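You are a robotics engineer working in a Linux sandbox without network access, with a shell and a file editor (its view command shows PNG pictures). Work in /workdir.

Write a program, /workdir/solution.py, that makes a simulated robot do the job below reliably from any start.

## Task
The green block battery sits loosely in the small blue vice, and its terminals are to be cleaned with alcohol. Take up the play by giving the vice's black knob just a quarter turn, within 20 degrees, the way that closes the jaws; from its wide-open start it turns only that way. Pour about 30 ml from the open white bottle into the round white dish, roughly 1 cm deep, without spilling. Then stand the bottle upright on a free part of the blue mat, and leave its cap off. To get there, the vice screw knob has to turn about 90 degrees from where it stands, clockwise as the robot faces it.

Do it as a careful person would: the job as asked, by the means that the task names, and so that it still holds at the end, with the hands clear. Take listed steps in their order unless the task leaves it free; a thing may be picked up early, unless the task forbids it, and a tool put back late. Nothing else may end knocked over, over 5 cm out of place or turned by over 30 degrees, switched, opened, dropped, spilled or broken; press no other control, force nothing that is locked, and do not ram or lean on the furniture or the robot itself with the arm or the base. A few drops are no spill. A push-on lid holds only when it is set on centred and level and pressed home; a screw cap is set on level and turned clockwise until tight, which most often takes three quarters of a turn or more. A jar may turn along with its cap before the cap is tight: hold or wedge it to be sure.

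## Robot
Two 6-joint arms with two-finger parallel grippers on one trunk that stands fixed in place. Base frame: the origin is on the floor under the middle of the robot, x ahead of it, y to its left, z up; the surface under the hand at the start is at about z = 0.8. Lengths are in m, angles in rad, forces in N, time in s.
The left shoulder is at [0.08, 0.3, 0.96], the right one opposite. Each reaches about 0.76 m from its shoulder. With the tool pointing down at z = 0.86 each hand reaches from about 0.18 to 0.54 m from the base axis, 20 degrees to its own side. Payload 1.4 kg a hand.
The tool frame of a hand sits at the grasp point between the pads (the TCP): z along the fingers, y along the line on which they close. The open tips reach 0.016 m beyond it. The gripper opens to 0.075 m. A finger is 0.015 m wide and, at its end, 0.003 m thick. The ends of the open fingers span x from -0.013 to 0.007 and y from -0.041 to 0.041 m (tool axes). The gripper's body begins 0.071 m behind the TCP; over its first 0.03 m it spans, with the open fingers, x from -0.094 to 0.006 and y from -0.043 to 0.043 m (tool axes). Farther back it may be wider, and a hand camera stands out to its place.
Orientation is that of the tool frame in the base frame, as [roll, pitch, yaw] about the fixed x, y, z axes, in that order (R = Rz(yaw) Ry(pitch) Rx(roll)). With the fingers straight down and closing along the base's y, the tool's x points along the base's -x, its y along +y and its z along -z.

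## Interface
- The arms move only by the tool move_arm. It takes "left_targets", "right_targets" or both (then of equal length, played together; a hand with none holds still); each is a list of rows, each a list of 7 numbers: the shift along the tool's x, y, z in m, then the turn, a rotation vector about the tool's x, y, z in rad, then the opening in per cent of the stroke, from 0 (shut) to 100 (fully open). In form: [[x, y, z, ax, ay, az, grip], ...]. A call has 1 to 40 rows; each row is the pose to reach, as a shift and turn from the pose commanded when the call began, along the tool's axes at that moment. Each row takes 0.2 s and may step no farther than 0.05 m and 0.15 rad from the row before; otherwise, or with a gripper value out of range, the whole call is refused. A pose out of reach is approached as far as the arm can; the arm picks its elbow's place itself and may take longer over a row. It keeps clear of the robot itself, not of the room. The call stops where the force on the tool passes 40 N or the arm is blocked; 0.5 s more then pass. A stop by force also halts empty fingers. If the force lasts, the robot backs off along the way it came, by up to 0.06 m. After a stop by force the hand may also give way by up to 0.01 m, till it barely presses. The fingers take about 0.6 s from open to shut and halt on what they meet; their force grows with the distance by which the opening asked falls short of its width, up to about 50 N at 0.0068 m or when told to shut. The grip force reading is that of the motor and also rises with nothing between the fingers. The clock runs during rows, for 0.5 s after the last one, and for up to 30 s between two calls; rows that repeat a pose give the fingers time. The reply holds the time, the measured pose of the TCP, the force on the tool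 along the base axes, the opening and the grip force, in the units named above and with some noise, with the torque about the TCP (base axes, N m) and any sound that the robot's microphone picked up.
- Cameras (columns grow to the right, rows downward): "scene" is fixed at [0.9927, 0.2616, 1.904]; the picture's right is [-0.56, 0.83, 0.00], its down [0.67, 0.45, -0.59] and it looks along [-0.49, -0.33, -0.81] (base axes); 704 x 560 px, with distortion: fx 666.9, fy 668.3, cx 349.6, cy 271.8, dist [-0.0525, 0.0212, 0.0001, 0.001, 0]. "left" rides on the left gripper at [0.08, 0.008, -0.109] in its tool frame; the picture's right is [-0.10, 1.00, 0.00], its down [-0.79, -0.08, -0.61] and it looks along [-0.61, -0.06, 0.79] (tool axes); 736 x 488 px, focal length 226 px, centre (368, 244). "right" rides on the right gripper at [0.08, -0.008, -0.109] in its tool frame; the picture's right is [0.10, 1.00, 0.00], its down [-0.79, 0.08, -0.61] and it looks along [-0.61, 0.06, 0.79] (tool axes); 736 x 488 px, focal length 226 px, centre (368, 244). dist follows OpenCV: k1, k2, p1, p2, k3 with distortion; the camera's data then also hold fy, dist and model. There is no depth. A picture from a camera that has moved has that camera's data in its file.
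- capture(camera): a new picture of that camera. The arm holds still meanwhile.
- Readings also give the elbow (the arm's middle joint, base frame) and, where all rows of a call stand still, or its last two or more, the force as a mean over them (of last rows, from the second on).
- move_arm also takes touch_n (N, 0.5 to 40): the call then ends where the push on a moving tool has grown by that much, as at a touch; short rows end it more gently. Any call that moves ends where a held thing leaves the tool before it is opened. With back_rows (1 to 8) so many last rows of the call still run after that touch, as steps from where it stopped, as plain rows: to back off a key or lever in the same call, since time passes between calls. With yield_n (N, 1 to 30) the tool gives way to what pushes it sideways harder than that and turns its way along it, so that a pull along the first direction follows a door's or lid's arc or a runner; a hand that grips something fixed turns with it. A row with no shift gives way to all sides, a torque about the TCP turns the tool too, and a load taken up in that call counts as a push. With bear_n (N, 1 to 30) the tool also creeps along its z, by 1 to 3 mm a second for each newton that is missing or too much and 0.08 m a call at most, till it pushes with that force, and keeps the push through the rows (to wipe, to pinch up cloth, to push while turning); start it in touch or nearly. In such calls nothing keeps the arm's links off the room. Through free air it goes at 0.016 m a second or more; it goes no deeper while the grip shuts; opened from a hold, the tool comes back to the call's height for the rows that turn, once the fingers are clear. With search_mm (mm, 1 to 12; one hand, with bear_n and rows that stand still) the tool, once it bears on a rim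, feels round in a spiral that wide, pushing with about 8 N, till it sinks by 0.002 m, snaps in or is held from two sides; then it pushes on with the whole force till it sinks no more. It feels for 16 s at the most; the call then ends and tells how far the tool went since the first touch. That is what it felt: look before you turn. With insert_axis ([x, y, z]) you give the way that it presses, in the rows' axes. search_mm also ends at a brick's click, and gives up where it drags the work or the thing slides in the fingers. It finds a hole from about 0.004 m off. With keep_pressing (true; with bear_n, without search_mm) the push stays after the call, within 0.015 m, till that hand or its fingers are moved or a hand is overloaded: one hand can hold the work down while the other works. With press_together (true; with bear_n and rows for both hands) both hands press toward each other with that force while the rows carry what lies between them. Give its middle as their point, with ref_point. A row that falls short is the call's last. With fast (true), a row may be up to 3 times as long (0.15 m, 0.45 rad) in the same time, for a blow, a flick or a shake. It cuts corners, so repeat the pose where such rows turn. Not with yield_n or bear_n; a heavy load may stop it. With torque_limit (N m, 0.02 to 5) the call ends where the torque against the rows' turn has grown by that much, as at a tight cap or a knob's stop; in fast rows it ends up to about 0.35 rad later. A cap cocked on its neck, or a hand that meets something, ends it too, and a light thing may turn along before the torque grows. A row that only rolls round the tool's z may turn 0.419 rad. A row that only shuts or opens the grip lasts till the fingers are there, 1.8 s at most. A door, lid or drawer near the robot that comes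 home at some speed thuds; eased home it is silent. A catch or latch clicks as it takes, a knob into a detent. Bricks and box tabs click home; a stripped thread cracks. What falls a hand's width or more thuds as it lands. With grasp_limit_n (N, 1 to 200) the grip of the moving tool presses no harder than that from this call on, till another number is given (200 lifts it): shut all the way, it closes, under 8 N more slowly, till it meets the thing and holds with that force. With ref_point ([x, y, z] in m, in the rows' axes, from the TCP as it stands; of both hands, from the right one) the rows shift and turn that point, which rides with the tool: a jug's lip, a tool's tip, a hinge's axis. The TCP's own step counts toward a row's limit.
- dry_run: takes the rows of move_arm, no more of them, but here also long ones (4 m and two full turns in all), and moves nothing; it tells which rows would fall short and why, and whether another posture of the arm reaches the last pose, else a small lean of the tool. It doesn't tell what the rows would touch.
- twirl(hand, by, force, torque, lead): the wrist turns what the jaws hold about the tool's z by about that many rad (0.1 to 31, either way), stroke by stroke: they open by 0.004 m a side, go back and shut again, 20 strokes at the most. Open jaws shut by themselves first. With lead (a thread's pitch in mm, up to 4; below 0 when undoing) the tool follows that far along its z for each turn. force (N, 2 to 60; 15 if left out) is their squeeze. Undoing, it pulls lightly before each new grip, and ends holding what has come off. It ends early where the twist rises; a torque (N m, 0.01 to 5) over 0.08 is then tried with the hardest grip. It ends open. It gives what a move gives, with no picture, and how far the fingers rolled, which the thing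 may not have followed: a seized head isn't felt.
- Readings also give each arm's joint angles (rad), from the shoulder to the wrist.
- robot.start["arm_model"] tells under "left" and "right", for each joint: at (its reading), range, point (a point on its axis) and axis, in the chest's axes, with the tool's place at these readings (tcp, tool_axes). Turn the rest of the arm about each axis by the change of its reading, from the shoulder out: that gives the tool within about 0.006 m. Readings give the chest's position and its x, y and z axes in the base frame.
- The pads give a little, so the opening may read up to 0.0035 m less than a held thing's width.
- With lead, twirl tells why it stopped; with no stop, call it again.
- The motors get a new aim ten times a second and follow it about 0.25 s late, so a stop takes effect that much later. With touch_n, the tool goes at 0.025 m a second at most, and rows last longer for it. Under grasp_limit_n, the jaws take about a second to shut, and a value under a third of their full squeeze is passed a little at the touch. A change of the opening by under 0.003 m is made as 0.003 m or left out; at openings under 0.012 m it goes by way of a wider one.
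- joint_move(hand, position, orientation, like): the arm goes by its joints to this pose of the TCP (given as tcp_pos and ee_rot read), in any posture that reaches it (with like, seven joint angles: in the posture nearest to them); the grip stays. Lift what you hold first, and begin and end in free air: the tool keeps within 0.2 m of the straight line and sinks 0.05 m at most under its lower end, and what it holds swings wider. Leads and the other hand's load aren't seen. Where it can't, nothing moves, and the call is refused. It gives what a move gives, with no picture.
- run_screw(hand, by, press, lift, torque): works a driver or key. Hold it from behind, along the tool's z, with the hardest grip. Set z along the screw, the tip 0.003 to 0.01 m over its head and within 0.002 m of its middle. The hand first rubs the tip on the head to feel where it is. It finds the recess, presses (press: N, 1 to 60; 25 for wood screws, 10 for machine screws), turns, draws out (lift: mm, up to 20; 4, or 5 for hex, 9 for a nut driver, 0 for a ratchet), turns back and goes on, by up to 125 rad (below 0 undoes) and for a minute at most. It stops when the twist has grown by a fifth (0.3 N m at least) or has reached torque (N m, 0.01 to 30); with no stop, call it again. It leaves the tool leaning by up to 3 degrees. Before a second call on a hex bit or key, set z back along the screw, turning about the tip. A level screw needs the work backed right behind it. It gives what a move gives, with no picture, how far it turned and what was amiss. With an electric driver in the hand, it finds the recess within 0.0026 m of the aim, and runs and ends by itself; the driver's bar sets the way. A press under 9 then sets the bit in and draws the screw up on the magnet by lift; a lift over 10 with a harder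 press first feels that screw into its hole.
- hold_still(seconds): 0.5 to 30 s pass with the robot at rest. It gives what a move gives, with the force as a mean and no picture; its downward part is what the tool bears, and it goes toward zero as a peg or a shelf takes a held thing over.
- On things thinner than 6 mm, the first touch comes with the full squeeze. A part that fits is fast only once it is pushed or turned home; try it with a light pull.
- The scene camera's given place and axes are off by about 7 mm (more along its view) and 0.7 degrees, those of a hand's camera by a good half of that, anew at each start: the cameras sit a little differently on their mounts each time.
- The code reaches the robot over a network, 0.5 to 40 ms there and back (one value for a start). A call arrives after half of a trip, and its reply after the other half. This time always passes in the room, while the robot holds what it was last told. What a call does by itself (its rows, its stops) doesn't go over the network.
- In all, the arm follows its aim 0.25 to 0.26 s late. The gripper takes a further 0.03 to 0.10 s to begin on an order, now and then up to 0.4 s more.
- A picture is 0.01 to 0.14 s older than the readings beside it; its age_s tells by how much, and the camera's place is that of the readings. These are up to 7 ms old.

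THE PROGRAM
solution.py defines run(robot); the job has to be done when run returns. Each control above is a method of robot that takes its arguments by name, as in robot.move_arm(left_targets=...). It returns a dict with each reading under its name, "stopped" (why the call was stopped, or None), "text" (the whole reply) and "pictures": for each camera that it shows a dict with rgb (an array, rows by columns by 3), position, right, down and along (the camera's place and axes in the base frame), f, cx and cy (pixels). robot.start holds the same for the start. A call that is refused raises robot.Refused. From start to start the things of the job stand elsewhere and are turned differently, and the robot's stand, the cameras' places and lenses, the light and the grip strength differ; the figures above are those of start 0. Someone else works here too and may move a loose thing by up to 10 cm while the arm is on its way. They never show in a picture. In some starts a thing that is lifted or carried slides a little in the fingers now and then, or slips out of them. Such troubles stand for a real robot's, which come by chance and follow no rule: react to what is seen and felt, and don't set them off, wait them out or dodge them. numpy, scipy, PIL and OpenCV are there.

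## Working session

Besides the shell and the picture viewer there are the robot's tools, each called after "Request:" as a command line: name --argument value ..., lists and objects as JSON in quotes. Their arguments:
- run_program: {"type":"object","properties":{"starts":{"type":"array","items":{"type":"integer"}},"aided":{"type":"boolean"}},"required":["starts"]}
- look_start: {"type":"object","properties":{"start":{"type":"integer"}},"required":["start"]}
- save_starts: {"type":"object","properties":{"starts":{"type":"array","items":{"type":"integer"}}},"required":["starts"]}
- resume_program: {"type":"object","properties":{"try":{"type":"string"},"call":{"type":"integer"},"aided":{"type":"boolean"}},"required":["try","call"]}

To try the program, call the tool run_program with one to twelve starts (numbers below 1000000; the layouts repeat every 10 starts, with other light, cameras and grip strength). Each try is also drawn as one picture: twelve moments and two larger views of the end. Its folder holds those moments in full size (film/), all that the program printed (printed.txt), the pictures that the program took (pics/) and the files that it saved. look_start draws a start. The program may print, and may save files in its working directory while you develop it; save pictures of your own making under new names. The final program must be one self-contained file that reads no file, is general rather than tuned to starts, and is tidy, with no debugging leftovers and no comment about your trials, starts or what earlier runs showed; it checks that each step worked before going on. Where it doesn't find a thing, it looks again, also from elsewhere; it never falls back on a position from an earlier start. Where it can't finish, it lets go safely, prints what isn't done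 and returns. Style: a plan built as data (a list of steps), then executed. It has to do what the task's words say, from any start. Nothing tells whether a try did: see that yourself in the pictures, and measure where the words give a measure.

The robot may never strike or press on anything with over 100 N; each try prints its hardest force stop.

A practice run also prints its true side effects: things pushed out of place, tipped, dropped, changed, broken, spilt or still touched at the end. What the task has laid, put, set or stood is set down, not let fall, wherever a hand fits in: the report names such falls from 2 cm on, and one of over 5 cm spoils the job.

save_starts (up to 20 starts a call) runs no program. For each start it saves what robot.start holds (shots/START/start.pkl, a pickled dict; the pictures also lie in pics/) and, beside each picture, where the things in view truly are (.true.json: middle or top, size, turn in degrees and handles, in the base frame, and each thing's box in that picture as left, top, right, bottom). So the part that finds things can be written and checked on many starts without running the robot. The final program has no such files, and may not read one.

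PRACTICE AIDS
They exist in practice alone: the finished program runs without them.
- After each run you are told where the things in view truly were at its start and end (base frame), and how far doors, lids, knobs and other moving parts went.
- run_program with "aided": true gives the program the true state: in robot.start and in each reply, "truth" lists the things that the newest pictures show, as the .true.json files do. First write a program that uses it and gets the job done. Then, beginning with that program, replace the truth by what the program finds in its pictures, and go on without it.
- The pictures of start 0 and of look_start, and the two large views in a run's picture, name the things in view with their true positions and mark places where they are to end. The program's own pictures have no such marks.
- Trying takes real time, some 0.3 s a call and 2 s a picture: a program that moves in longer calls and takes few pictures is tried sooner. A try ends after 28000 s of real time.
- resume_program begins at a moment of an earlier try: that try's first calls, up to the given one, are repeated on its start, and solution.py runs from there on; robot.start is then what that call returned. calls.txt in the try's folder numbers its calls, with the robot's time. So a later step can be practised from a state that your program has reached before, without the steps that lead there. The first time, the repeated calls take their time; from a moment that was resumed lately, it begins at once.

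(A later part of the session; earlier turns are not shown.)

```bash
cd /workdir; cat src/c_see.py
```

```text
# ---------------------------------------------------------------- pictures and shapes

class Picture:
    """A picture as planes of brightness, blueness and greenness, all logarithmic."""

    def __init__(self, data, tool=None):
        self.frame = pose(np.column_stack([data["right"], data["down"], data["along"]]), data["position"])
        self.tool = tool
        self.focal = np.array([data["f"], data.get("fy", data["f"])])
        self.centre = np.array([data["cx"], data["cy"]]) - 0.5
        self.dist = data.get("dist", np.zeros(5))
        smooth = cv2.GaussianBlur(data["rgb"].astype(np.float32), (0, 0), 0.6)
        red, green, blue = cv2.split(np.log(smooth + 12))
        self.planes = np.dstack([(red + green + blue) / 3, blue - red, green - (red + blue) / 2])
        self.planes -= np.median(self.planes[::4, ::4], axis=(0, 1))

    @property
    def eye(self):
        return self.frame[:3, 3]

    def project(self, points):
        local = (points - self.eye) @ self.frame[:3, :3]
        flat = local[..., :2] / np.maximum(local[..., 2:], 0.01)
        square = np.minimum((flat ** 2).sum(-1, keepdims=True), 4)
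        return self.centre + self.focal * flat * (1 + self.dist[0] * square + self.dist[1] * square ** 2)

    def sample(self, pixels):
        """The planes at pixels (rows, columns, 2); NaN outside the picture and where it is blanked."""
        return cv2.remap(self.planes, pixels.astype(np.float32), None, cv2.INTER_LINEAR,
                         borderValue=(np.nan,) * 3)

    def blank(self, points):
        """Leave out what a convex body with these corners hides."""
        mask = np.zeros(self.planes.shape[:2], np.uint8)
        cv2.fillConvexPoly(mask, cv2.convexHull(np.int32(self.project(points))), 1)
        self.planes[cv2.dilate(mask, np.ones((7, 7))) > 0] = np.nan


def box(xs, ys, zs):
    return np.array(list(itertools.product(xs, ys, zs)))


def drum(*rings, count=32):
    """Corners of a round body about z with rings (radius, height)."""
    return np.array([radius * level(angle) + Z * height for radius, height in rings
                     for angle in np.linspace(0, 2 * np.pi, count, endpoint=False)])


class Shape:
    """A thing as convex parts (corners, colour); colours are planes less those of the table."""

    def __init__(self, parts, pitch=0.003, is_round=True):
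        self.corners = [corners for corners, _ in parts]
        self.faces = [np.unique(ConvexHull(corners).equations.round(9), axis=0) for corners in self.corners]
        self.colours = np.array([colour for _, colour in parts] + [(0, 0, 0)], float)
        self.pitch, self.is_round = pitch, is_round

    def part_seen(self, eye, targets):
        """Index of the part that each ray meets first; the last index stands for none."""
        depths = []
        for faces in self.faces:
            rate = (targets - eye) @ faces[:, :3].T + 1e-12
            crossing = -(faces[:, :3] @ eye + faces[:, 3]) / rate
            enter = np.where(rate < 0, crossing, -np.inf).max(1)
            depths.append(np.where(enter < np.where(rate > 0, crossing, np.inf).min(1), enter, np.inf))
        return np.argmin(depths + [np.full(len(targets), 1e9)], axis=0)

    def outline(self, eye):
        """Points on the edges that show from the eye, their tangents, and the colour steps across them.

        The step is zero where a pale part meets the background, which may be lighter or darker.
        """
        along = unit(self.corners[0].mean(0) - eye)
        right = unit(np.cross(along, [0.01, 0.02, 1]))
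        axes = np.column_stack([right, np.cross(along, right), along])
        points, tangents, owners = [], [], []
        for index, corners in enumerate(self.corners):
            local = (corners - eye) @ axes
            order = cv2.convexHull(np.float32(100 * local[:, :2] / local[:, 2:]), returnPoints=False)[:, 0]
            loop = corners[np.append(order, order[0])]
            sides = np.diff(loop, axis=0)
            lengths = norm(sides, axis=1)
            starts = np.cumsum(lengths) - lengths
            marks = np.arange(self.pitch / 2, lengths.sum(), self.pitch)
            side = np.searchsorted(starts, marks) - 1
            tangents.append(sides[side] / lengths[side, None])
            points.append(loop[side] + tangents[-1] * (marks - starts[side])[:, None])
            owners.append(np.full(len(marks), index))
        points, tangents, owners = map(np.concatenate, (points, tangents, owners))
        outward = np.cross(tangents, points - eye)
        outward /= norm(outward, axis=1, keepdims=True)
        inner, outer = (self.part_seen(eye, points + outward * side) for side in (-0.0004, 0.0004))
        steps = self.colours[inner] - self.colours[outer]
        shown = (inner == owners) & steps.any(1)
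        steps[(outer == len(self.corners)) & (norm(steps, axis=1) < 0.2)] = 0
        return points[shown], tangents[shown], steps[shown]


WHITE, BLUE, BLACK, GREEN = (0.05, 0, 0), (-0.7, 0.9, 0), (-1.1, 0.1, 0), (-0.7, 0.4, 0.55)

BOTTLE = Shape([(drum((0.022, 0), (BOTTLE_RADIUS, 0.003), (BOTTLE_RADIUS, 0.02)), (-0.1, 0, 0)),
                (drum((0.0253, 0.02), (0.0253, 0.0695)), WHITE),
                (drum((0.0253, 0.0695), (0.0253, 0.078)), BLUE),
                (drum((BOTTLE_RADIUS, 0.078), (BOTTLE_RADIUS, 0.098), (0.013, 0.1155)), WHITE),
                (drum((0.014, 0.1155), (0.014, 0.1175)), BLUE),
                (drum((0.012, 0.1175), (0.012, BOTTLE_HEIGHT)), WHITE),
                (drum((MOUTH_RADIUS, BOTTLE_HEIGHT), (MOUTH_RADIUS, BOTTLE_HEIGHT + 0.0001)), (-0.6, 0, 0))])
DISH = Shape([(drum((DISH_RADIUS - 0.001, 0), (DISH_RADIUS, DISH_HEIGHT - 0.0002), count=48), WHITE),
              (drum((DISH_RADIUS, DISH_HEIGHT - 0.0002), (DISH_RADIUS, DISH_HEIGHT), count=48), (0.25, 0, 0)),
              (drum((DISH_BORE, DISH_HEIGHT), (DISH_BORE, DISH_HEIGHT + 0.0001), count=48), (0, 0, 0))])
VICE = Shape([(np.vstack([box((0.011, 0.131), (-0.035, 0.035), (0, 0.008)),
                          box((0.018, 0.124), (-0.042, 0.042), (0, 0.008))]), BLUE),
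              (drum((0.0142, -0.009), (0.0142, 0.006))[:, [2, 1, 0]] + Z * KNOB_HEIGHT, BLACK),
              (box((0.011, 0.0245), (-0.014, 0.014), (0.008, 0.038)), BLUE),
              (box((0.058, 0.075), (-0.031, 0.031), (0.008, 0.052)), BLUE),
              (box((0.075, 0.078), (-0.031, 0.031), (0.022, 0.05)), BLACK),
              (box((0.079, 0.1), (-0.022, 0.024), (0.021, 0.047)), GREEN),
              (box((0.101, 0.105), (-0.031, 0.031), (0.022, 0.05)), BLACK),
              (box((0.105, 0.122), (-0.031, 0.031), (0.008, 0.052)), BLUE)], pitch=0.004, is_round=False)


def fingers(opening):
    """The ends of the two fingers in the tool frame."""
    end = np.vstack([box((-0.01, 0.007), (0, 0.003), (0.016,)), box((-0.027, 0.006), (0, 0.009), (-0.013,))])
    return Shape([((end + Y * (opening / 2 + 0.0005)) * [1, side, 1], BLACK) for side in (-1, 1)], pitch=0.0015)


def hand_bodies(opening):
    """Corners of convex bodies that cover the hand, in the tool frame."""
    tip = box((-0.013, 0.007), (0, 0.004), (0.016,))
    middle = box((-0.028, 0.007), (0, 0.011), (-0.013,))
    root = box((-0.06, 0.007), (0, 0.03), (-0.06,))
    bodies = [(np.vstack(pair) + Y * opening / 2) * [1, side, 1]
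              for pair in ((tip, middle), (middle, root)) for side in (-1, 1)]
    return bodies + [box((-0.094, 0.007), (-0.06, 0.06), (-0.056, -0.1))]


# ---------------------------------------------------------------- fitting shapes to pictures

def traced(picture, shape, frame):
    """The shape's outline at that pose: points in its own frame, pixels, outward normals, colour steps."""
    points, tangents, steps = shape.outline(apply(inverse(frame), picture.eye))
    pixels = picture.project(apply(frame, points))
    ahead = picture.project(apply(frame, points + 1e-4 * tangents)) - pixels
    normals = ahead[:, ::-1] * [1, -1] / (norm(ahead, axis=1, keepdims=True) + 1e-9)
    return points, pixels, normals, steps


def likeness(inside, outside, steps):
    """How well the colours (point, trial, plane) on both sides match the expected steps; 1 is a good edge."""
    seen, size = inside - outside, norm(steps, axis=1)[:, None] + 1e-6
    along = np.einsum("ptc,pc->pt", seen, steps) / size
    strength = np.sqrt(np.einsum("ptc,ptc->pt", seen, seen)) + 1e-6
    tinted, dark = (inside[..., 1] ** 2 + inside[..., 2] ** 2) / 0.2, np.minimum(inside[..., 0] + 0.3, 0)
    pale = 1 / (1 + tinted ** 2 + 8 * dark ** 4)
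    return np.where(size < 0.01, pale * np.minimum(strength / 0.12, 1 + 0.1 * strength),
                    along * np.abs(along) / strength / (0.4 * size))


def slopes_of(picture, place, spread, values, points):
    """Pixels that the points move for one spread of each parameter: (point, 2, parameter)."""
    pixels = picture.project(apply(place(values), points))
    return np.dstack([picture.project(apply(place(values + 0.01 * nudge), points)) - pixels
                      for nudge in np.diag(spread)]) / 0.01


def trust_in(steps):
    """Edges of white on the pale table count less than those with a known colour step."""
    return np.where(steps.any(1), 1.0, 0.4)


def fit(picture, shape, place, spread, start=None, reaches=(6, 4, 3, 2, 2, 2)):
    """Parameters for which the shape at place(parameters) lies on the picture's edges, and how well."""
    values = np.zeros(len(spread)) if start is None else start
    for reach in reaches:
        points, pixels, normals, steps = traced(picture, shape, place(values))
        if len(points) < 10:
            return values, 0.0
        offsets = np.arange(-reach - 1.5, reach + 1.6, 0.5)
        profiles = picture.sample(pixels[:, None] + normals[:, None] * offsets[:, None])
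        match = likeness(profiles[:, :-4], profiles[:, 4:], steps)
        trust = trust_in(steps) * ~np.isnan(match).any(1)
        match, offsets = np.nan_to_num(match), offsets[3:-3]
        before, here, after = match[:, :-2], match[:, 1:-1], match[:, 2:]
        merit = np.tanh(np.maximum(here, 0)) * ((here >= before) & (here > after))
        best = np.arange(len(points)), (merit * np.exp(-0.7 * (offsets / reach) ** 2)).argmax(1)
        bend = np.maximum(2 * here[best] - before[best] - after[best], 1e-6)
        found = offsets[best[1]] + np.clip(0.25 * (after[best] - before[best]) / bend, -0.25, 0.25)
        slopes = np.einsum("pc,pck->pk", normals, slopes_of(picture, place, spread, values, points))
        change = np.zeros(len(spread))
        for _ in range(4):
            weights = 0.5 * trust * merit[best] / (1 + ((found - slopes @ change) / (0.3 * reach)) ** 2)
            change = np.linalg.solve(slopes.T @ (weights[:, None] * slopes) + np.eye(len(spread)),
                                     slopes.T @ (weights * found) - values / spread)
        values = values + change * spread
    agreed = merit[best] * np.exp(-0.5 * (found - slopes @ change) ** 2)
    return values, (trust * agreed).sum() / max(trust.sum(), 0.6 * trust_in(steps).sum())


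def slide(picture, shape, frame, reach, stride):
    """The shift in pixels at which the shape's outline matches best, and how well."""
    _, pixels, normals, steps = traced(picture, shape, frame)
    some = slice(None, None, len(pixels) // 100 + 1)
    pixels, normals, steps = pixels[some], stride * normals[some], steps[some]
    line = np.arange(-reach, reach + 1, stride)
    shifts = np.dstack(np.meshgrid(line, line)).reshape(-1, 2)
    inside, outside = (picture.sample((pixels + side * normals)[:, None] + shifts) for side in (-1, 1))
    trust = trust_in(steps) ** 2
    scores = trust @ np.tanh(np.nan_to_num(likeness(inside, outside, steps))) / trust.sum()
    return shifts[scores.argmax()], scores.max()


def search(picture, shape, place, spread, starts, reach, stride):
    """Slide the shape about from each start, and fit it from the likeliest."""
    leads = []
    for start in starts:
        origin = place(start)[:3, 3]
        in_frame = np.all(np.abs(picture.project(origin) - picture.centre) < picture.centre + 20)
        if in_frame and (origin - picture.eye) @ picture.frame[:3, 2] > 0.06:
            leads.append((*slide(picture, shape, place(start), reach, stride), start))
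    results = [(np.zeros(len(spread)), 0.0)]
    for shift, _, start in sorted(leads, key=lambda lead: -lead[1])[:6]:
        points = shape.outline(apply(inverse(place(start)), picture.eye))[0][::5]
        slopes = slopes_of(picture, place, spread, start, points).reshape(-1, len(spread))
        change = np.linalg.solve(slopes.T @ slopes + np.eye(len(spread)), slopes.T @ np.tile(shift, len(points)))
        reaches = stride * np.array([3, 2, 1.5, 1, 1, 1])
        results.append(fit(picture, shape, place, spread, start + change * spread, np.maximum(reaches, 2)))
    best = max(results, key=lambda result: result[1])
    return max(best, fit(picture, shape, place, spread, best[0]), key=lambda result: result[1]) if leads else best


def find_in_scene(picture, shape):
    """Where the thing stands on the bench by the fixed camera, and how well it matches."""
    yaws = [0] if shape.is_round else deg(np.arange(-60, 61, 15))
    starts = np.array(list(itertools.product(np.arange(0.3, 0.8, 0.06), np.arange(-0.36, 0.43, 0.06), yaws)))
    stride = 1 if shape.is_round else 2
    values, quality = search(picture, shape, lambda v: standing(v, v[2]), np.ones(3), starts, 20, stride)
    return standing(values, values[2] * (not shape.is_round)), quality


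Sighting = namedtuple("Sighting", "place apparent quality")


def find_from_hand(picture, shape, guess, radius):
    """Look for a standing thing within a radius of the guess.

    The hand's error in height and angle is fitted along with the thing's shift and yaw.  The place
    is where the hand's readings have to go to meet the thing; apparent is its pose in the picture.
    """
    def apparent(values):
        true_tool = nudged(picture.tool, Z * values[3], values[4:])
        return picture.tool @ inverse(true_tool) @ nudged(guess, [*values[:2], 0], Z * values[2])

    line = np.arange(-radius, radius + 0.001, 0.025)
    yaws = deg([-24, 0, 24]) if radius > 0.05 and not shape.is_round else [0]
    starts = [np.array([x, y, yaw, 0, 0, 0, 0]) for x in line for y in line for yaw in yaws
              if np.hypot(x, y) < radius + 0.013]
    spread = np.array([0.2, 0.2, 0.001 if shape.is_round else 0.5, 0.004, *deg([3, 3, 3])])
    values, quality = search(picture, shape, apparent, spread, starts, 30, 2)
    return Sighting(nudged(guess, [*values[:2], -values[3]], Z * values[2]), apparent(values), quality)


def find_held(picture, hold):
    """The bottle's pose in the tool frame, looked for near the given one, and how well it matches."""
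    def place(values):
        return picture.tool @ pose(turn(values[3:]), values[:3]) @ hold

    spread = np.array([0.008, 0.002, 0.008, 0.03, 0.08, 0.03])
    values, quality = search(picture, BOTTLE, place, spread, [np.zeros(6)], 24, 2)
    return inverse(picture.tool) @ place(values), quality


def find_mouth(picture, bottle):
    """How far the bottle's mouth is from where that pose would have it, and how well the bottle matches."""
    middle = pose(np.eye(3), Z * 0.07)

    def place(values):
        return nudged(bottle @ middle, values[:3], values[3:]) @ inverse(middle)

    spread = np.array([0.008, 0.008, 0.004, 0.04, 0.04, 0.04])
    values, quality = search(picture, BOTTLE, place, spread, [np.zeros(6)], 24, 2)
    return apply(place(values), Z * BOTTLE_HEIGHT) - apply(bottle, Z * BOTTLE_HEIGHT), quality


def mount_error(data, tool, opening):
    """How far the hand camera sits from its given place (tool axes), from where it sees the fingers."""
    shift, quality = fit(Picture(data), fingers(opening), lambda v: tool @ pose(np.eye(3), v), np.full(3, 0.004),
                         reaches=(14, 10, 7, 5, 3, 2, 2))
    return -shift * (quality > 0.15)


def read_dish(picture, dish):
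    """The ml in the dish (0 while too shallow to read), and how much bluer its floor is than its wall.

    The liquid tints the far inner wall faintly blue up to its level.
    """
    shift, quality = fit(picture, DISH, lambda v: nudged(dish, v), np.full(3, 0.002), reaches=(4, 2, 2))
    if quality < 0.3 or norm(shift) > 0.005:
        raise Trouble("the dish is no longer where it was")
    heights = np.arange(-0.004, DISH_HEIGHT, 0.00025)
    away = azimuth_of(-apply(inverse(dish), picture.eye))
    arc = DISH_BORE * np.array([level(away + angle) for angle in deg(np.arange(-60, 61, 1.5))])
    wall = picture.sample(picture.project(apply(dish, arc + Z * heights[:, None, None])))
    shown = (np.abs(wall[..., 0] - np.nanmedian(wall[..., 0])) < 0.7).all(0)
    if shown.mean() < 0.35:
        raise Trouble("the wall of the dish is hidden")
    blueness = trim_mean(wall[:, shown, 1], 0.15, axis=1)
    steps = np.convolve(blueness, np.repeat([-0.1, 0, 0.1], [10, 1, 10]), "same")
    steps[(heights < 0.0065) | (heights > 0.0265)] = 0
    tint = blueness[heights < DISH_FLOOR].mean() - blueness[(heights > 0.02) & (heights < 0.027)].mean()
    return (heights[steps.argmax()] - DISH_FLOOR) * ML_PER_METRE * (steps.max() > 0.011), tint


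class TopView:
    """The bench from above: how much bare mat lies round each cell, and low clutter as posts.

    Clutter is whatever lies on the mat, and anything blue beside it, such as the cap.
    """

    CELL = 0.0025

    def __init__(self, picture):
        xs, ys = np.arange(0.3, 1.0, self.CELL), np.arange(-0.7, 0.5, self.CELL)
        self.cells = np.dstack(np.meshgrid(xs, ys, MAT_TOP, indexing="ij"))
        brightness, blueness, greenness = cv2.split(np.nan_to_num(picture.sample(picture.project(self.cells))))
        blue = brightness + blueness / 2 - greenness / 3
        mat = blueness > max(0.7, 0.55 * np.percentile(blueness, 97))
        bare = mat & (cv2.morphologyEx(blue, cv2.MORPH_BLACKHAT, np.ones((7, 7))) < 0.22)
        self.clearance = self.depth_within(bare)
        core = np.uint8(self.depth_within(mat) > 0.024)
        if core.any():
            cv2.fillConvexPoly(core, cv2.convexHull(cv2.findNonZero(core)), 1)
        from_core = self.CELL * cv2.distanceTransform(1 - core, cv2.DIST_L2, 5)
        clutter = ((from_core < 0.012) & ~bare) | ((from_core > 0.038) & (self.depth_within(blueness > 0.4) > 0.004))
        taken = cv2.dilate(np.uint8(clutter), np.ones((4, 4)))[::4, ::4] > 0
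        self.posts = self.cells[::4, ::4][taken][:, [0, 1, 2, 2]] * [1, 1, 0, 1] + [0, 0, 0.004, 0.022]

    def depth_within(self, mask):
        return self.CELL * cv2.distanceTransform(np.pad(np.uint8(mask), 1), cv2.DIST_L2, 5)[1:-1, 1:-1]

    def clearance_at(self, frame):
        return self.clearance.flat[norm(self.cells - frame[:3, 3], axis=2).argmin()]

    def spots(self):
        """Places with room for the bottle, and their clearance."""
        cells, clearance = self.cells[::3, ::3], self.clearance[::3, ::3]
        roomy = clearance > BOTTLE_RADIUS + 0.005
        return list(zip(cells[roomy], clearance[roomy]))
```

```bash
cd /workdir; cat src/d_plan.py
```

```text
# ---------------------------------------------------------------- choosing poses

CAMERA_AT = np.array([0.08, 0.0, -0.109])
CAMERA_ALONG = np.array([-0.61, 0.0, 0.79])
CAMERA_DOWN = np.array([-0.79, 0.0, -0.61])
BOTTLE_BALLS = np.array([(0, 0, z, 0.027) for z in (0.02, 0.04, 0.06, 0.085)] + [(0, 0, 0.122, 0.016)])


def knob_pose(vice, roll, lift=0.0):
    """Tool pose on the knob, short of the bracket behind it and leaning about the screw (the vice's x)."""
    on_axis = pose(turn(X * roll), [0, 0, KNOB_HEIGHT])
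    return vice @ on_axis @ pose(pointing(0, KNOB_PITCH), [-0.013, 0, 0.007 + lift])


def choose_stroke(arm, vice, rest, posts):
    """First and last lean of the hand for the next part of the turn, leaning away from what is near."""
    def clear(stroke):
        tools = [knob_pose(vice, roll, lift) for roll in stroke for lift in (0, 0.035)]
        if arm.chain.slack(tools) < 0.05:
            return -1.0
        return min(0.02, *(room(placed(tool, hand_balls(KNOB_OPENING)), posts) for tool in tools))

    wide, narrow = (rest / np.ceil(rest / deg(most)) for most in (50, 32))
    stroke = max([(-wide / 2, wide / 2), (-narrow / 2, narrow / 2), (-narrow, 0), (0, narrow)], key=clear)
    if clear(stroke) < 0:
        raise Trouble("the hand cannot get at the knob")
    return stroke


def grasp_pose(bottle, heading, back=0.0, lift=0.0, pitch=GRASP_PITCH):
    place = bottle[:3, 3] + (GRASP_DEPTH - back) * level(heading) + (GRASP_HEIGHT + lift) * Z
    return pose(pointing(heading, pitch), place)


def lookout(arm, place, heading):
    """A pose high behind the place, from which the camera looks down on it as steeply as reach allows."""
    for pitch in deg([56, 50, 44, 38]):
        tool = grasp_pose(place, heading, 0.08, 0.14, pitch)
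        if arm.chain.slack([tool]) > 0.2:
            return tool
    raise Trouble(f"the {arm.side} hand cannot look there")


def choose_grasp(arm, bottle, posts):
    """Heading from which the arm best reaches the bottle."""
    best, choice = 0.0, None
    for offset in deg(np.arange(-60, 61, 5)):
        heading = arm.chain.bearing(bottle[:3, 3]) + offset
        path = [grasp_pose(bottle, heading, *where) for where in ((0.07, 0.06), (0.07, 0), (0, 0), (0, 0.06))]
        clear = min(room(placed(tool, hand_balls(STROKE)), posts) for tool in path)
        merit = min(arm.chain.slack(path), 0.35) * min(clear, 0.035) / (1 + 0.3 * abs(offset))
        if clear > 0.005 and merit > best:
            best, choice = merit, heading
    if choice is None:
        raise Trouble("the hand cannot get at the bottle")
    return choice


def righted(tool, hold):
    """The tool pose turned just so far that the bottle is upright."""
    axis = (tool @ hold)[:3, 2]
    normal = np.cross(axis, Z)
    return nudged(tool, 0, normal * np.arctan2(norm(normal), axis[2]) / (norm(normal) + 1e-9))


def loaded_balls(tool, hold):
    return np.vstack([placed(tool, hand_balls(2 * BOTTLE_RADIUS)), placed(tool @ hold, BOTTLE_BALLS)])


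class Pour:
    """The bottle's way from upright beside the dish to tipped over it."""

    def __init__(self, dish, heading, side):
        self.centre, self.heading = dish[:3, 3].copy(), heading
        self.toward = level(heading + side)

    def bottle(self, tilt):
        tipped = turn(np.cross(Z, self.toward) * tilt)
        early = np.clip(1 - tilt / deg(45), 0, 1)
        foot_drop = BOTTLE_HEIGHT * np.cos(tilt) + (BOTTLE_RADIUS - MOUTH_RADIUS) * np.sin(tilt)
        height = max(0.068, foot_drop + 0.032 + (CARRY_HEIGHT - 0.032) * early)
        lip = self.centre - self.toward * (0.01 + 0.1 * early) + Z * height
        return pose(tipped @ turn(Z * self.heading), lip - tipped @ (self.toward * MOUTH_RADIUS + Z * BOTTLE_HEIGHT))

    def tool(self, tilt, hold):
        return self.bottle(tilt) @ inverse(hold)


def hidden(eye, targets, balls):
    """Share of the targets that the balls hide from the eye."""
    rays, to_balls = targets - eye, balls[:, :3] - eye
    along = np.clip(rays @ to_balls.T / (rays ** 2).sum(1)[:, None], 0, 1)
    miss = norm(along[:, :, None] * rays[:, None] - to_balls[None], axis=2)
    return (miss < balls[:, 3]).any(1).mean()


def dish_views(arm, dish, posts):
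    """Poses from which the arm's camera sees the far inner wall of the dish."""
    views = []
    middle = dish[:3, 3] + Z * 0.015
    rim = np.array([dish[:3, 3] + 0.05 * level(a) + Z * DISH_HEIGHT for a in deg(np.arange(0, 360, 45))])
    for around, distance, aside, pitch in itertools.product(
            deg(np.arange(-90, 91, 15)), (0.15, 0.18, 0.22, 0.27, 0.32), deg([-40, -20, 20, 40]), deg([40, 55])):
        heading = arm.chain.bearing(middle) + around
        eye = middle - distance * (np.cos(deg(40)) * level(heading) - np.sin(deg(40)) * Z)
        axes = pointing(heading + aside, pitch)
        tool = pose(axes, eye - axes @ CAMERA_AT)
        local = (rim - eye) @ axes
        depth = local @ CAMERA_ALONG
        if (np.abs(local @ CAMERA_DOWN) > 0.95 * depth).any() or (np.abs(local[:, 1]) > 1.4 * depth).any():
            continue
        gripper = hand_balls(0)[hand_balls(0)[:, 0] < 0.03]
        if hidden(eye, rim, placed(tool, gripper)) or arm.chain.slack([tool]) < 0.15:
            continue
        balls = arm.chain.balls(tool, 0)
        if min(room(balls, posts), headroom(balls)) > 0.025:
            wall = np.array([dish[:3, 3] + DISH_BORE * level(heading + a) + Z * z
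                             for a in deg([-60, -30, 0, 30, 60]) for z in (0.005, 0.02)])
            views.append((tool, eye, wall, balls, distance))
    return views


def choose_pour(carrier, watcher, dish, hold, posts):
    """A way to pour, and a pose for the other hand to watch from; posts are the things but the dish."""
    views = dish_views(watcher, dish, np.vstack([posts, [*dish[:2, 3], DISH_RADIUS, TABLE + DISH_HEIGHT]]))
    best, choice = np.inf, None
    for offset, side in itertools.product(deg(np.arange(-20, 51, 10)), deg([40, 50, 60, 70])):
        pour = Pour(dish, carrier.chain.bearing(dish[:3, 3]) + offset, side)
        tools = [pour.tool(tilt, hold) for tilt in deg([0, 25, 50, 75, 90, 100])]
        slack = carrier.chain.slack(tools)
        if slack < 0.15:
            continue
        bodies = [np.vstack([carrier.chain.balls(tool, 2 * BOTTLE_RADIUS), placed(tool @ hold, BOTTLE_BALLS)])
                  for tool in tools]
        swept, pouring = np.vstack(bodies), np.vstack(bodies[3:])
        low = min(room(swept, posts), headroom(swept))
        for tool, eye, wall, balls, distance in views:
            spare = apart(swept, balls)
            cost = (10 * distance + side + 3 * hidden(eye, wall, pouring + [0, 0, 0, 0.006])
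                    + 3 * max(0, 0.35 - slack) + 60 * max(0, 0.05 - spare) + 100 * max(0, 0.02 - low))
            if spare > 0.025 and low > 0 and cost < best:
                best, choice = cost, (pour, tool)
    if choice is None:
        raise Trouble("there is no room to pour")
    return choice


def choose_stand(arm, spots, hold, posts):
    """Tool pose that stands the bottle on the best of the spots (place, clearance)."""
    options = []
    for place, clearance in spots:
        reach = norm(place[:2] - arm.chain.points[0, :2])
        if reach < 0.76:
            options.append(((min(clearance, 0.05) - BOTTLE_RADIUS) * (1.5 - reach), place))
    best, choice = 0.0, None
    for worth, place in sorted(options, key=lambda option: -option[0]):
        for offset, lean in itertools.product(deg([0, -15, 15, -30, 30]), deg([0, -4, 4, -8, 8])):
            merit = worth / (1 + 0.2 * abs(offset) + 3 * abs(lean))
            if merit <= best:
                continue
            heading = arm.chain.bearing(place) + offset
            tool = standing(place, heading, place[2]) @ pose(turn(Y * lean), [0, 0, 0]) @ inverse(hold)
            path = [nudged(tool, -0.07 * level(heading) + 0.03 * Z), tool, nudged(tool, Z * CARRY_HEIGHT)]
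            balls = np.vstack([placed(step, hand_balls(STROKE)) for step in path[:2]])
            merit *= np.clip(min(room(balls, posts) / 0.025, headroom(balls) / 0.016), 0, 1)
            if merit > best and room(placed(tool @ hold, BOTTLE_BALLS), posts) > 0:
                merit *= np.clip((arm.chain.slack(path) - 0.2) / 0.55, 0, 1) ** 2
                if merit > best:
                    best, choice = merit, tool
    if choice is None:
        raise Trouble("no free place for the bottle is within reach")
    return choice
```

```bash
cd /workdir; cat src/e_job.py; cat dev/trace.py
```

```text
# ---------------------------------------------------------------- keeping track of the things

Thing = namedtuple("Thing", "shape scene_match hand_match posts")

THINGS = {
    "vice": Thing(VICE, 0.38, 0.45, [(0.031, 0.04, 0.045), (0.091, 0.055, 0.052)]),
    "bottle": Thing(BOTTLE, 0.33, 0.47, [(0, BOTTLE_RADIUS, BOTTLE_HEIGHT)]),
    "dish": Thing(DISH, 0.46, 0.52, [(0, DISH_RADIUS, DISH_HEIGHT)]),
}


class Bench:
    """Where the things stand.  What the hands measure also corrects the aim of the scene camera."""

    def __init__(self, robot):
        self.robot = robot
        self.scene = None
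        self.glimpsed, self.measured, self.disproved, self.aim_errors = {}, {}, {}, {}

    def survey(self, names):
        """Look for the things with the scene camera; a place that a hand has just found empty doesn't count."""
        self.scene = Picture(self.robot.capture(camera="scene")["pictures"]["scene"])
        self.glimpsed = {}
        for name in names:
            shape, empty = THINGS[name].shape, self.disproved.pop(name, None)
            place, quality = find_in_scene(self.scene, shape)
            if quality > THINGS[name].scene_match and (empty is None or spacing(place, empty) > 0.01):
                self.glimpsed[name] = place
                self.measured.pop(name, None)
                self.scene.blank(apply(place, np.vstack(shape.corners)))

    @property
    def aim_error(self):
        return np.median(list(self.aim_errors.values()) or [np.zeros(3)], axis=0)

    def knows(self, name):
        return name in self.measured or name in self.glimpsed

    def forget(self, name):
        self.measured.pop(name, None)
        self.glimpsed.pop(name, None)

    def place(self, name):
        """The thing's pose on the table."""
        if name in self.measured:
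            frame = self.measured[name]
            return standing(frame[:3, 3], azimuth_of(frame[:3, 0]))
        frame, eye = self.glimpsed[name], self.scene.eye
        ray = turn(self.aim_error) @ (frame[:3, 3] - eye)
        return standing(eye + ray * (TABLE - eye[2]) / ray[2], azimuth_of(frame[:3, 0]))

    def measure(self, arm, name):
        """Sight the thing from where the hand is; further afield if it isn't at its place."""
        picture, thing = arm.look(), THINGS[name]
        sighting = find_from_hand(picture, thing.shape, self.place(name), 0.025)
        if sighting.quality < thing.hand_match + 0.1:
            wider = find_from_hand(picture, thing.shape, self.place(name), 0.15)
            sighting = max(sighting, wider, key=lambda found: found.quality)
        if sighting.quality < thing.hand_match:
            self.disproved[name] = self.glimpsed.get(name)
            self.forget(name)
            raise Trouble(f"the {arm.side} hand does not see the {name}")
        self.measured[name] = sighting.place
        if name in self.glimpsed and spacing(self.glimpsed[name], sighting.place) < 0.065:
            rays = [unit(frame[:3, 3] - self.scene.eye) for frame in (self.glimpsed[name], self.place(name))]
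            self.aim_errors[name] = np.cross(*rays)
        return sighting

    def confirm(self, arm, name, within=0.02):
        """Measure the thing, which has to be about where it was."""
        before = self.place(name)
        sighting = self.measure(arm, name)
        if spacing(before, sighting.place) > within:
            self.glimpsed.pop(name, None)
            self.aim_errors.pop(name, None)
            raise Trouble(f"the {name} is {100 * spacing(before, sighting.place):.0f} cm from where it was")
        return sighting

    def top_view(self):
        aimed = copy.copy(self.scene)
        aimed.frame = nudged(aimed.frame, 0, self.aim_error)
        return TopView(aimed)

    def posts(self, but=None):
        """All that the hands have to keep clear of."""
        return np.vstack([self.top_view().posts] + [
            (*apply(self.place(name), X * along)[:2], radius, TABLE + height)
            for name, thing in THINGS.items() if name != but and self.knows(name)
            for along, radius, height in thing.posts])


# ---------------------------------------------------------------- the job

class Job:
    """The steps of the job, and how far it has got."""

    def __init__(self, robot):
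        self.left, self.right = Arm(robot, "left"), Arm(robot, "right")
        self.bench = Bench(robot)
        self.surveyed = self.stood = False
        self.turned = self.poured = 0.0
        self.hold = self.hold_seen = self.taken_from = None
        self.height_error = 0.0

    # ------------------------------------------------------------ looking about

    def survey(self):
        """Get the hands out of the way and find every thing that is still needed."""
        self.clear_hands()
        self.bench.survey([name for name in THINGS if name != "bottle" or self.hold is None])
        needed = {"vice": not self.knob_is_turned(), "bottle": self.hold is None, "dish": not self.dish_is_filled()}
        for name in needed:
            if needed[name] and not self.bench.knows(name):
                self.seek(name)
        self.surveyed = True

    def seek(self, name):
        """Look for a thing with the free hands' cameras, from one place after another above the bench."""
        rounds = [(self.left, (0.25, 0.1, -0.05))] + [(self.right, (-0.05, -0.2))] * (self.hold is None)
        for arm, ys in rounds:
            for y in ys:
                middle = standing([0.45, y])
                arm.travel(lookout(arm, middle, arm.chain.bearing(middle[:3, 3])), near=0.01)
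                sighting = find_from_hand(arm.look(), THINGS[name].shape, nudged(middle, 0.05 * X), 0.2)
                if sighting.quality > THINGS[name].hand_match + 0.05:
                    self.bench.measured[name] = sighting.place
                    return arm.park()
            arm.park()
        raise Trouble(f"the {name} is nowhere to be seen")

    def clear_hands(self):
        """Park the empty hands; a bottle in hand is drawn aside."""
        if not self.bottle_is_gripped():
            self.hold = None
        self.left.withdraw(KNOB_OPENING)
        if self.hold is None:
            self.right.withdraw(STROKE)
        else:
            self.carry(standing([0.47, -0.34]) @ inverse(self.hold))

    # ------------------------------------------------------------ the knob

    def knob_is_turned(self):
        return self.turned > KNOB_TURN - deg(6)

    def turn_knob(self):
        """Turn the knob in strokes short enough for the fingers to stay off the table."""
        arm, bench = self.left, self.bench
        arm.opening = KNOB_OPENING
        arm.travel(knob_pose(bench.place("vice"), 0, 0.09))
        vice = bench.measure(arm, "vice").place
        while not self.knob_is_turned():
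            self.stroke_knob(*choose_stroke(arm, vice, KNOB_TURN - self.turned, bench.posts(but="vice")))
        print(f"The knob is turned by {np.degrees(self.turned):.0f} degrees.")
        arm.park()

    def stroke_knob(self, first, last):
        """One stroke.  The readings' error changes with the lean, so the vice is sighted at both ends."""
        arm = self.left
        end, begin = self.sight_knob(last), self.sight_knob(first)
        end = nudged(end, self.grip_knob(begin, first))
        before = arm.pose
        try:
            arm.ease(between(arm.goal, knob_pose(end, last), 0.01, 0.07))
        finally:
            stroke = gap(arm.pose, before)[1] @ end[:3, 0]
            self.turned += stroke
        if stroke < (last - first) / 3 or abs(arm.width - 2 * KNOB_RADIUS) > 0.005:
            raise Trouble("the knob does not follow")
        arm.relax()
        arm.grip(KNOB_OPENING)
        arm.move(knob_pose(end, last, 0.035), near=0.006)

    def sight_knob(self, roll):
        """The vice's place, measured from just above the knob at that lean."""
        self.left.move(knob_pose(self.bench.measured["vice"], roll, 0.035), near=0.004)
        return self.bench.confirm(self.left, "vice").place

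    def grip_knob(self, vice, roll):
        """Grip the knob and nothing else, as the opening tells; returns how far the hand had to shift for it."""
        arm, shift = self.left, np.zeros(3)
        arm.move(knob_pose(vice, roll, 0.025), near=0.003)
        for _ in range(3):
            arm.move(nudged(knob_pose(vice, roll), shift), step=0.01, tries=3)
            arm.grip(0, grasp_limit_n=20)
            excess = arm.width - 2 * KNOB_RADIUS
            if -0.002 < excess < 0.0008:
                return shift
            arm.grip(KNOB_OPENING)
            shift += np.sign(excess) * (0.001 * Z - 0.003 * vice[:3, 0])
        raise Trouble("the knob is not between the fingers")

    # ------------------------------------------------------------ holding the bottle

    def take_bottle(self):
        """Come down behind the bottle, sighting it at each halt, grip it and lift it."""
        arm, bench = self.right, self.bench
        arm.opening = STROKE
        heading = choose_grasp(arm, bench.place("bottle"), bench.posts(but="bottle"))
        arm.travel(lookout(arm, bench.place("bottle"), heading))
        bottle = bench.measure(arm, "bottle").place
        heading = choose_grasp(arm, bottle, bench.posts(but="bottle"))
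        arm.move(lookout(arm, bottle, heading), near=0.01)
        for halt in [(0.075, 0.1, deg(36)), (0.07, 0.06), (0.067, 0.006), (0.04, 0.003)]:
            arm.move(grasp_pose(bottle, heading, *halt), near=0.003)
            bottle = bench.confirm(arm, "bottle").place
        arm.move(grasp_pose(bottle, heading), step=0.012)
        hold = inverse(arm.pose) @ standing(bottle[:3, 3], heading, bottle[2, 3])
        hold[1, 3] = 0
        arm.grip(0, grasp_limit_n=30)
        self.hold_seen, quality = find_held(arm.look(), hold)
        if not self.bottle_is_gripped() or quality < 0.25:
            raise Trouble("the bottle is not between the fingers")
        self.hold, self.height_error = hold, bottle[2, 3] - TABLE
        self.taken_from = bench.place("bottle")[:3, 3]
        bench.forget("bottle")
        for lift in (0.015, CARRY_HEIGHT):
            arm.move(grasp_pose(bottle, heading, 0, lift), step=0.008, near=0.005)
            self.check_hold()

    def bottle_is_gripped(self):
        return abs(self.right.width - 2 * BOTTLE_RADIUS) < 0.007

    def check_hold(self):
        """Make sure that the bottle is still held; allow for it, and tell, if it has slid in the fingers."""
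        if not self.bottle_is_gripped():
            raise Trouble("the bottle has left the fingers")
        seen, quality = find_held(self.right.look(), self.hold_seen)
        change = inverse(self.hold_seen) @ seen
        mouth_shift = norm(apply(change, Z * BOTTLE_HEIGHT) - Z * BOTTLE_HEIGHT)
        has_slid = quality > 0.3 and (mouth_shift > 0.0035 or norm(turn_vector(change[:3, :3])) > deg(2.2))
        if has_slid:
            self.hold, self.hold_seen = self.hold @ change, seen
            print(f"The bottle has slid in the fingers by {1000 * mouth_shift:.0f} mm at its mouth.")
        return has_slid

    def carry(self, tool):
        """Take the upright bottle to above that tool pose, no higher than the things on the way demand."""
        arm, hold, posts = self.right, self.hold, self.bench.posts()
        for lift in np.arange(CARRY_HEIGHT, 0.12, 0.01):
            start, end = (nudged(at, Z * (TABLE + lift - (at @ hold)[2, 3])) for at in (righted(arm.goal, hold), tool))
            path = [arm.chain.drawn_in(start)]
            path += between(path[0], end, 0.015, 0.08)
            if min(room(loaded_balls(step, hold), posts) for step in path) > 0.008:
                break
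        for first in range(0, len(path), 7):
            arm.follow([nudged(step, Z * self.height_error) for step in path[first:first + 7]], 0.015, rows=4)
            self.check_hold()

    def set_down(self, tool):
        """Lower the bottle until the arm lags by far more than friction explains, let go and back away."""
        arm = self.right
        tool = nudged(tool, Z * self.height_error)
        arm.move(nudged(tool, Z * 0.03), step=0.01, near=0.005)
        for height in np.arange(0.025, -0.056, -0.005):
            before = arm.pose[2, 3]
            arm.ease([nudged(tool, Z * height)])
            push = arm.pose[2, 3] - arm.goal[2, 3]
            if push > 0.027 and before - arm.pose[2, 3] < 0.0015:
                break
        arm.ease([nudged(arm.goal, Z * (push - 0.007))])
        if abs(arm.pose[2, 3] - tool[2, 3]) > 0.022:
            raise Trouble("the bottle does not come to rest where it should")
        self.hold = None
        arm.grip(STROKE)
        arm.move(nudged(tool, 0.03 * Z - 0.07 * level(azimuth_of(tool[:3, 2]))), near=0.01, step=0.012)
        arm.park()

    # ------------------------------------------------------------ pouring

    def dish_is_filled(self):
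        return self.poured > POUR_ML - 4

    def pour(self):
        """Tip the bottle over the dish while the left hand's camera watches the level."""
        bench = self.bench
        way, view = choose_pour(self.right, self.left, bench.place("dish"), self.hold, bench.posts(but="dish"))
        self.carry(way.tool(0, self.hold))
        self.left.opening = 0
        self.left.travel(view)
        apparent = bench.confirm(self.left, "dish", within=0.025).apparent
        way.centre = self.dish_by_right_hand()
        try:
            self.aim(way, apparent)
            tilt = DRY_TILT
            for _ in range(4):
                tilt = self.trickle(way, apparent, tilt) - deg(4)
                self.poured = np.median([self.settled_volume(apparent) for _ in range(3)])
                if self.dish_is_filled():
                    break
        finally:
            if self.bottle_is_gripped():
                self.tip(way, 0)
        if not self.dish_is_filled():
            raise Trouble(f"only {self.poured:.0f} ml have come out")
        print(f"The dish holds about {self.poured:.0f} ml.")
        self.left.park()

    def dish_by_right_hand(self):
        """The dish's middle in the right arm's readings: as its own camera sees it, else as the left one did."""
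        dish = self.bench.place("dish")
        sighting = find_from_hand(self.right.look(), DISH, dish, 0.025)
        if sighting.quality > 0.45 and spacing(sighting.place, dish) < 0.025:
            return sighting.place[:3, 3]
        return dish[:3, 3] + Z * self.height_error

    def tip(self, way, tilt):
        """Go along the way of pouring from the present tilt to that one."""
        now = np.arccos(np.clip((self.right.goal @ self.hold)[2, 2], -1, 1))
        tilts = np.linspace(now, tilt, int(abs(tilt - now) / deg(5.5)) + 2)[1:]
        self.right.follow([way.tool(step, self.hold) for step in tilts], swing=0.12, rows=4)

    def aim(self, way, apparent):
        """Tip the bottle half way, and shift the way by what the watching camera sees the mouth to be off."""
        to_picture = apparent @ inverse(pose(np.eye(3), way.centre))
        for tilt in (AIM_TILT / 2, AIM_TILT):
            read_dish(self.left.look(), apparent)
            self.tip(way, tilt)
            self.check_hold()
        self.right.settle()
        error, quality = find_mouth(self.left.look(), to_picture @ self.right.pose @ self.hold)
        if quality > 0.3 and norm(error) < 0.03:
            way.centre -= error

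    def trickle(self, way, apparent, tilt):
        """Tip on from that tilt in small steps, and back as the dish fills; returns the last tilt."""
        arm = self.right
        self.tip(way, tilt)
        volumes, least_tint, wet_since = [], np.inf, None
        for _ in range(90):
            volume, tint = read_dish(self.left.look(), apparent)
            volumes.append(volume)
            least_tint = min(least_tint, tint)
            if wet_since is None and (volume > 0 or tint > least_tint + 0.017):
                wet_since = tilt
            readable = [value for value in volumes[-3:] if value > 0]
            gain = np.clip(np.diff(readable).mean(), 0, 8) if len(readable) > 1 else 3.0
            if volume + gain > POUR_ML or tilt > min(LAST_TILT, (wet_since or tilt) + deg(8)) or self.check_hold():
                break
            if wet_since is None:
                tilt += np.interp(tilt, deg([62, 76]), deg([1.8, 0.8]))
            elif volume + 3 * gain < POUR_ML + 2:
                tilt += deg(0.5)
            arm.correct(0.5)
            arm.ease([way.tool(tilt, self.hold)])
        self.tip(way, min(DRY_TILT, tilt - deg(12)))
        return tilt

    def settled_volume(self, apparent):
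        self.right.ease([self.right.goal])
        return read_dish(self.left.look(), apparent)[0]

    # ------------------------------------------------------------ putting the bottle away

    def stand_bottle(self):
        """Stand the bottle on bare mat, and see from the scene camera that it is there."""
        self.bench.survey([])
        mat = self.bench.top_view()
        self.put_down(mat.spots())
        self.survey()
        if mat.clearance_at(self.bench.place("bottle")) < BOTTLE_RADIUS - 0.005:
            raise Trouble("the bottle is not wholly on bare mat")
        self.stood = True
        print("The bottle stands on the mat.")

    def put_down(self, spots):
        """Set the bottle on the best of the spots, else where it was taken; a slide calls for a new pose."""
        spots, posts = spots + [(self.taken_from, BOTTLE_RADIUS + 0.0001)], self.bench.posts()
        for _ in range(3):
            hold = self.hold
            tool = choose_stand(self.right, spots, hold, posts)
            self.carry(tool)
            if self.hold is hold:
                break
        self.set_down(tool)

    def let_go(self):
        """Leave things safe: the hands parked, and a bottle still in hand set down."""
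        self.clear_hands()
        if self.hold is not None:
            self.put_down(self.bench.top_view().spots())


# ---------------------------------------------------------------- the plan

Step = namedtuple("Step", "name action is_done tries")

PLAN = [
    Step("find the things", Job.survey, lambda job: job.surveyed or job.stood, 12),
    Step("turn the knob", Job.turn_knob, Job.knob_is_turned, 4),
    Step("take the bottle", Job.take_bottle, lambda job: job.hold is not None or job.stood, 6),
    Step("pour into the dish", Job.pour, Job.dish_is_filled, 4),
    Step("stand the bottle on the mat", Job.stand_bottle, lambda job: job.stood, 3),
]


def attempt(robot, name, action, job):
    try:
        action(job)
    except (Trouble, robot.Refused) as trouble:
        print(f"Could not {name}: {trouble}.")
        job.surveyed = False


def run(robot):
    """Carry out the first step that isn't done, until all are; after a mishap the bench is surveyed anew."""
    job, tries = Job(robot), Counter()
    while to_do := [step for step in PLAN if not step.is_done(job)]:
        step = to_do[0]
        tries[step] += 1
        if tries[step] > step.tries:
            attempt(robot, "let go safely", Job.let_go, job)
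            print("Not done: " + "; ".join(step.name for step in to_do) + ".")
            return
        attempt(robot, step.name, step.action, job)
    print("The job is done.")


# development trace
import time as _time
np.set_printoptions(precision=4, suppress=True, linewidth=200)
_log = []
def _wrap(name, show):
    f = globals()[name]
    def g(*a, **k):
        t = _time.process_time()
        try:
            r = f(*a, **k)
        except Trouble as e:
            _say(name, 'TROUBLE', e); raise
        _say(name, show(r, *a), f'{_time.process_time() - t:.2f}s'); return r
    globals()[name] = g
def _say(*a):
    with open('log.txt', 'a') as f: print(f'{_now[0]:6.1f}', *a, file=f)
_now = [0.0]; _arms = {}
_send = Arm.send
def _send2(self, goals, **o):
    _arms[self.side] = self
    try: _send(self, goals, **o)
    finally: _now[0] = self.reply['time_s']
Arm.send = _send2
_n = lambda s: {id(VICE): 'vice', id(BOTTLE): 'bottle', id(DISH): 'dish'}[id(s)]
_wrap('find_in_scene', lambda r, p, s: f'{_n(s)} {r[0][:2, 3]} yaw {np.degrees(azimuth_of(r[0][:3, 0])):.0f} q {r[1]:.2f}')
_wrap('find_from_hand', lambda r, p, s, g, rad: f'{_n(s)} r={rad} {r.place[:3, 3]} yaw {np.degrees(azimuth_of(r.place[:3, 0])):.0f} q {r.quality:.2f}')
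_wrap('find_held', lambda r, p, h: f'q {r[1]:.2f} mouth {1000 * (apply(inverse(h) @ r[0], Z * .133) - Z * .133).round(4)} rot {np.degrees(turn_vector((inverse(h) @ r[0])[:3, :3])).round(1)} w {_arms["right"].width}')
_wrap('find_mouth', lambda r, p, b: f'{(r[0] * 1000).round(1)} q {r[1]:.2f}')
_wrap('read_dish', lambda r, p, d: f'ml {r[0]:.1f} tint {r[1] * 1000:.0f} tilt {np.degrees(np.arccos(min(1, (_arms["right"].pose @ _job[0].hold)[2, 2]))):.1f}')
_wrap('choose_grasp', lambda r, *a: f'{np.degrees(r):.0f}')
_wrap('choose_stroke', lambda r, *a: f'{np.degrees(r).round()}')
_wrap('choose_pour', lambda r, *a: f'head {np.degrees(r[0].heading):.0f} toward {np.degrees(azimuth_of(r[0].toward)):.0f} eye {apply(r[1], CAMERA_AT) - r[0].centre}')
_wrap('choose_stand', lambda r, arm, s, h, p: f'{(r @ h)[:3, 3]} head {np.degrees(azimuth_of(r[:3, 2])):.0f}')
_job = [None]; _init = Job.__init__
def _init2(self, robot):
    _job[0] = self; _init(self, robot)
Job.__init__ = _init2
_set_down = Job.set_down
def _set_down2(self, tool):
    ease = Arm.ease
    def ease2(arm, goals):
        ease(arm, goals)
        _say('  down goal', round(1000 * (arm.goal[2, 3] - tool[2, 3]), 1), 'pose', (1000 * gap(arm.pose, tool)[0]).round(1), np.degrees(gap(arm.pose, tool)[1]).round(1), 'F', arm.reply['right_ft_force'], 'herr', round(1000 * self.height_error, 1), _truth(arm))
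        if self.hold is None: Arm.ease = ease
    Arm.ease = ease2
    try: _set_down(self, tool)
    finally: Arm.ease = ease
Job.set_down = _set_down2

def _truth(arm):
    if 'truth' not in arm.robot.start: return ''
    return [(t['centre'], t['tilt']) for t in arm.robot.capture(camera='right')['truth'] if t['name'] == 'alcohol bottle']
```

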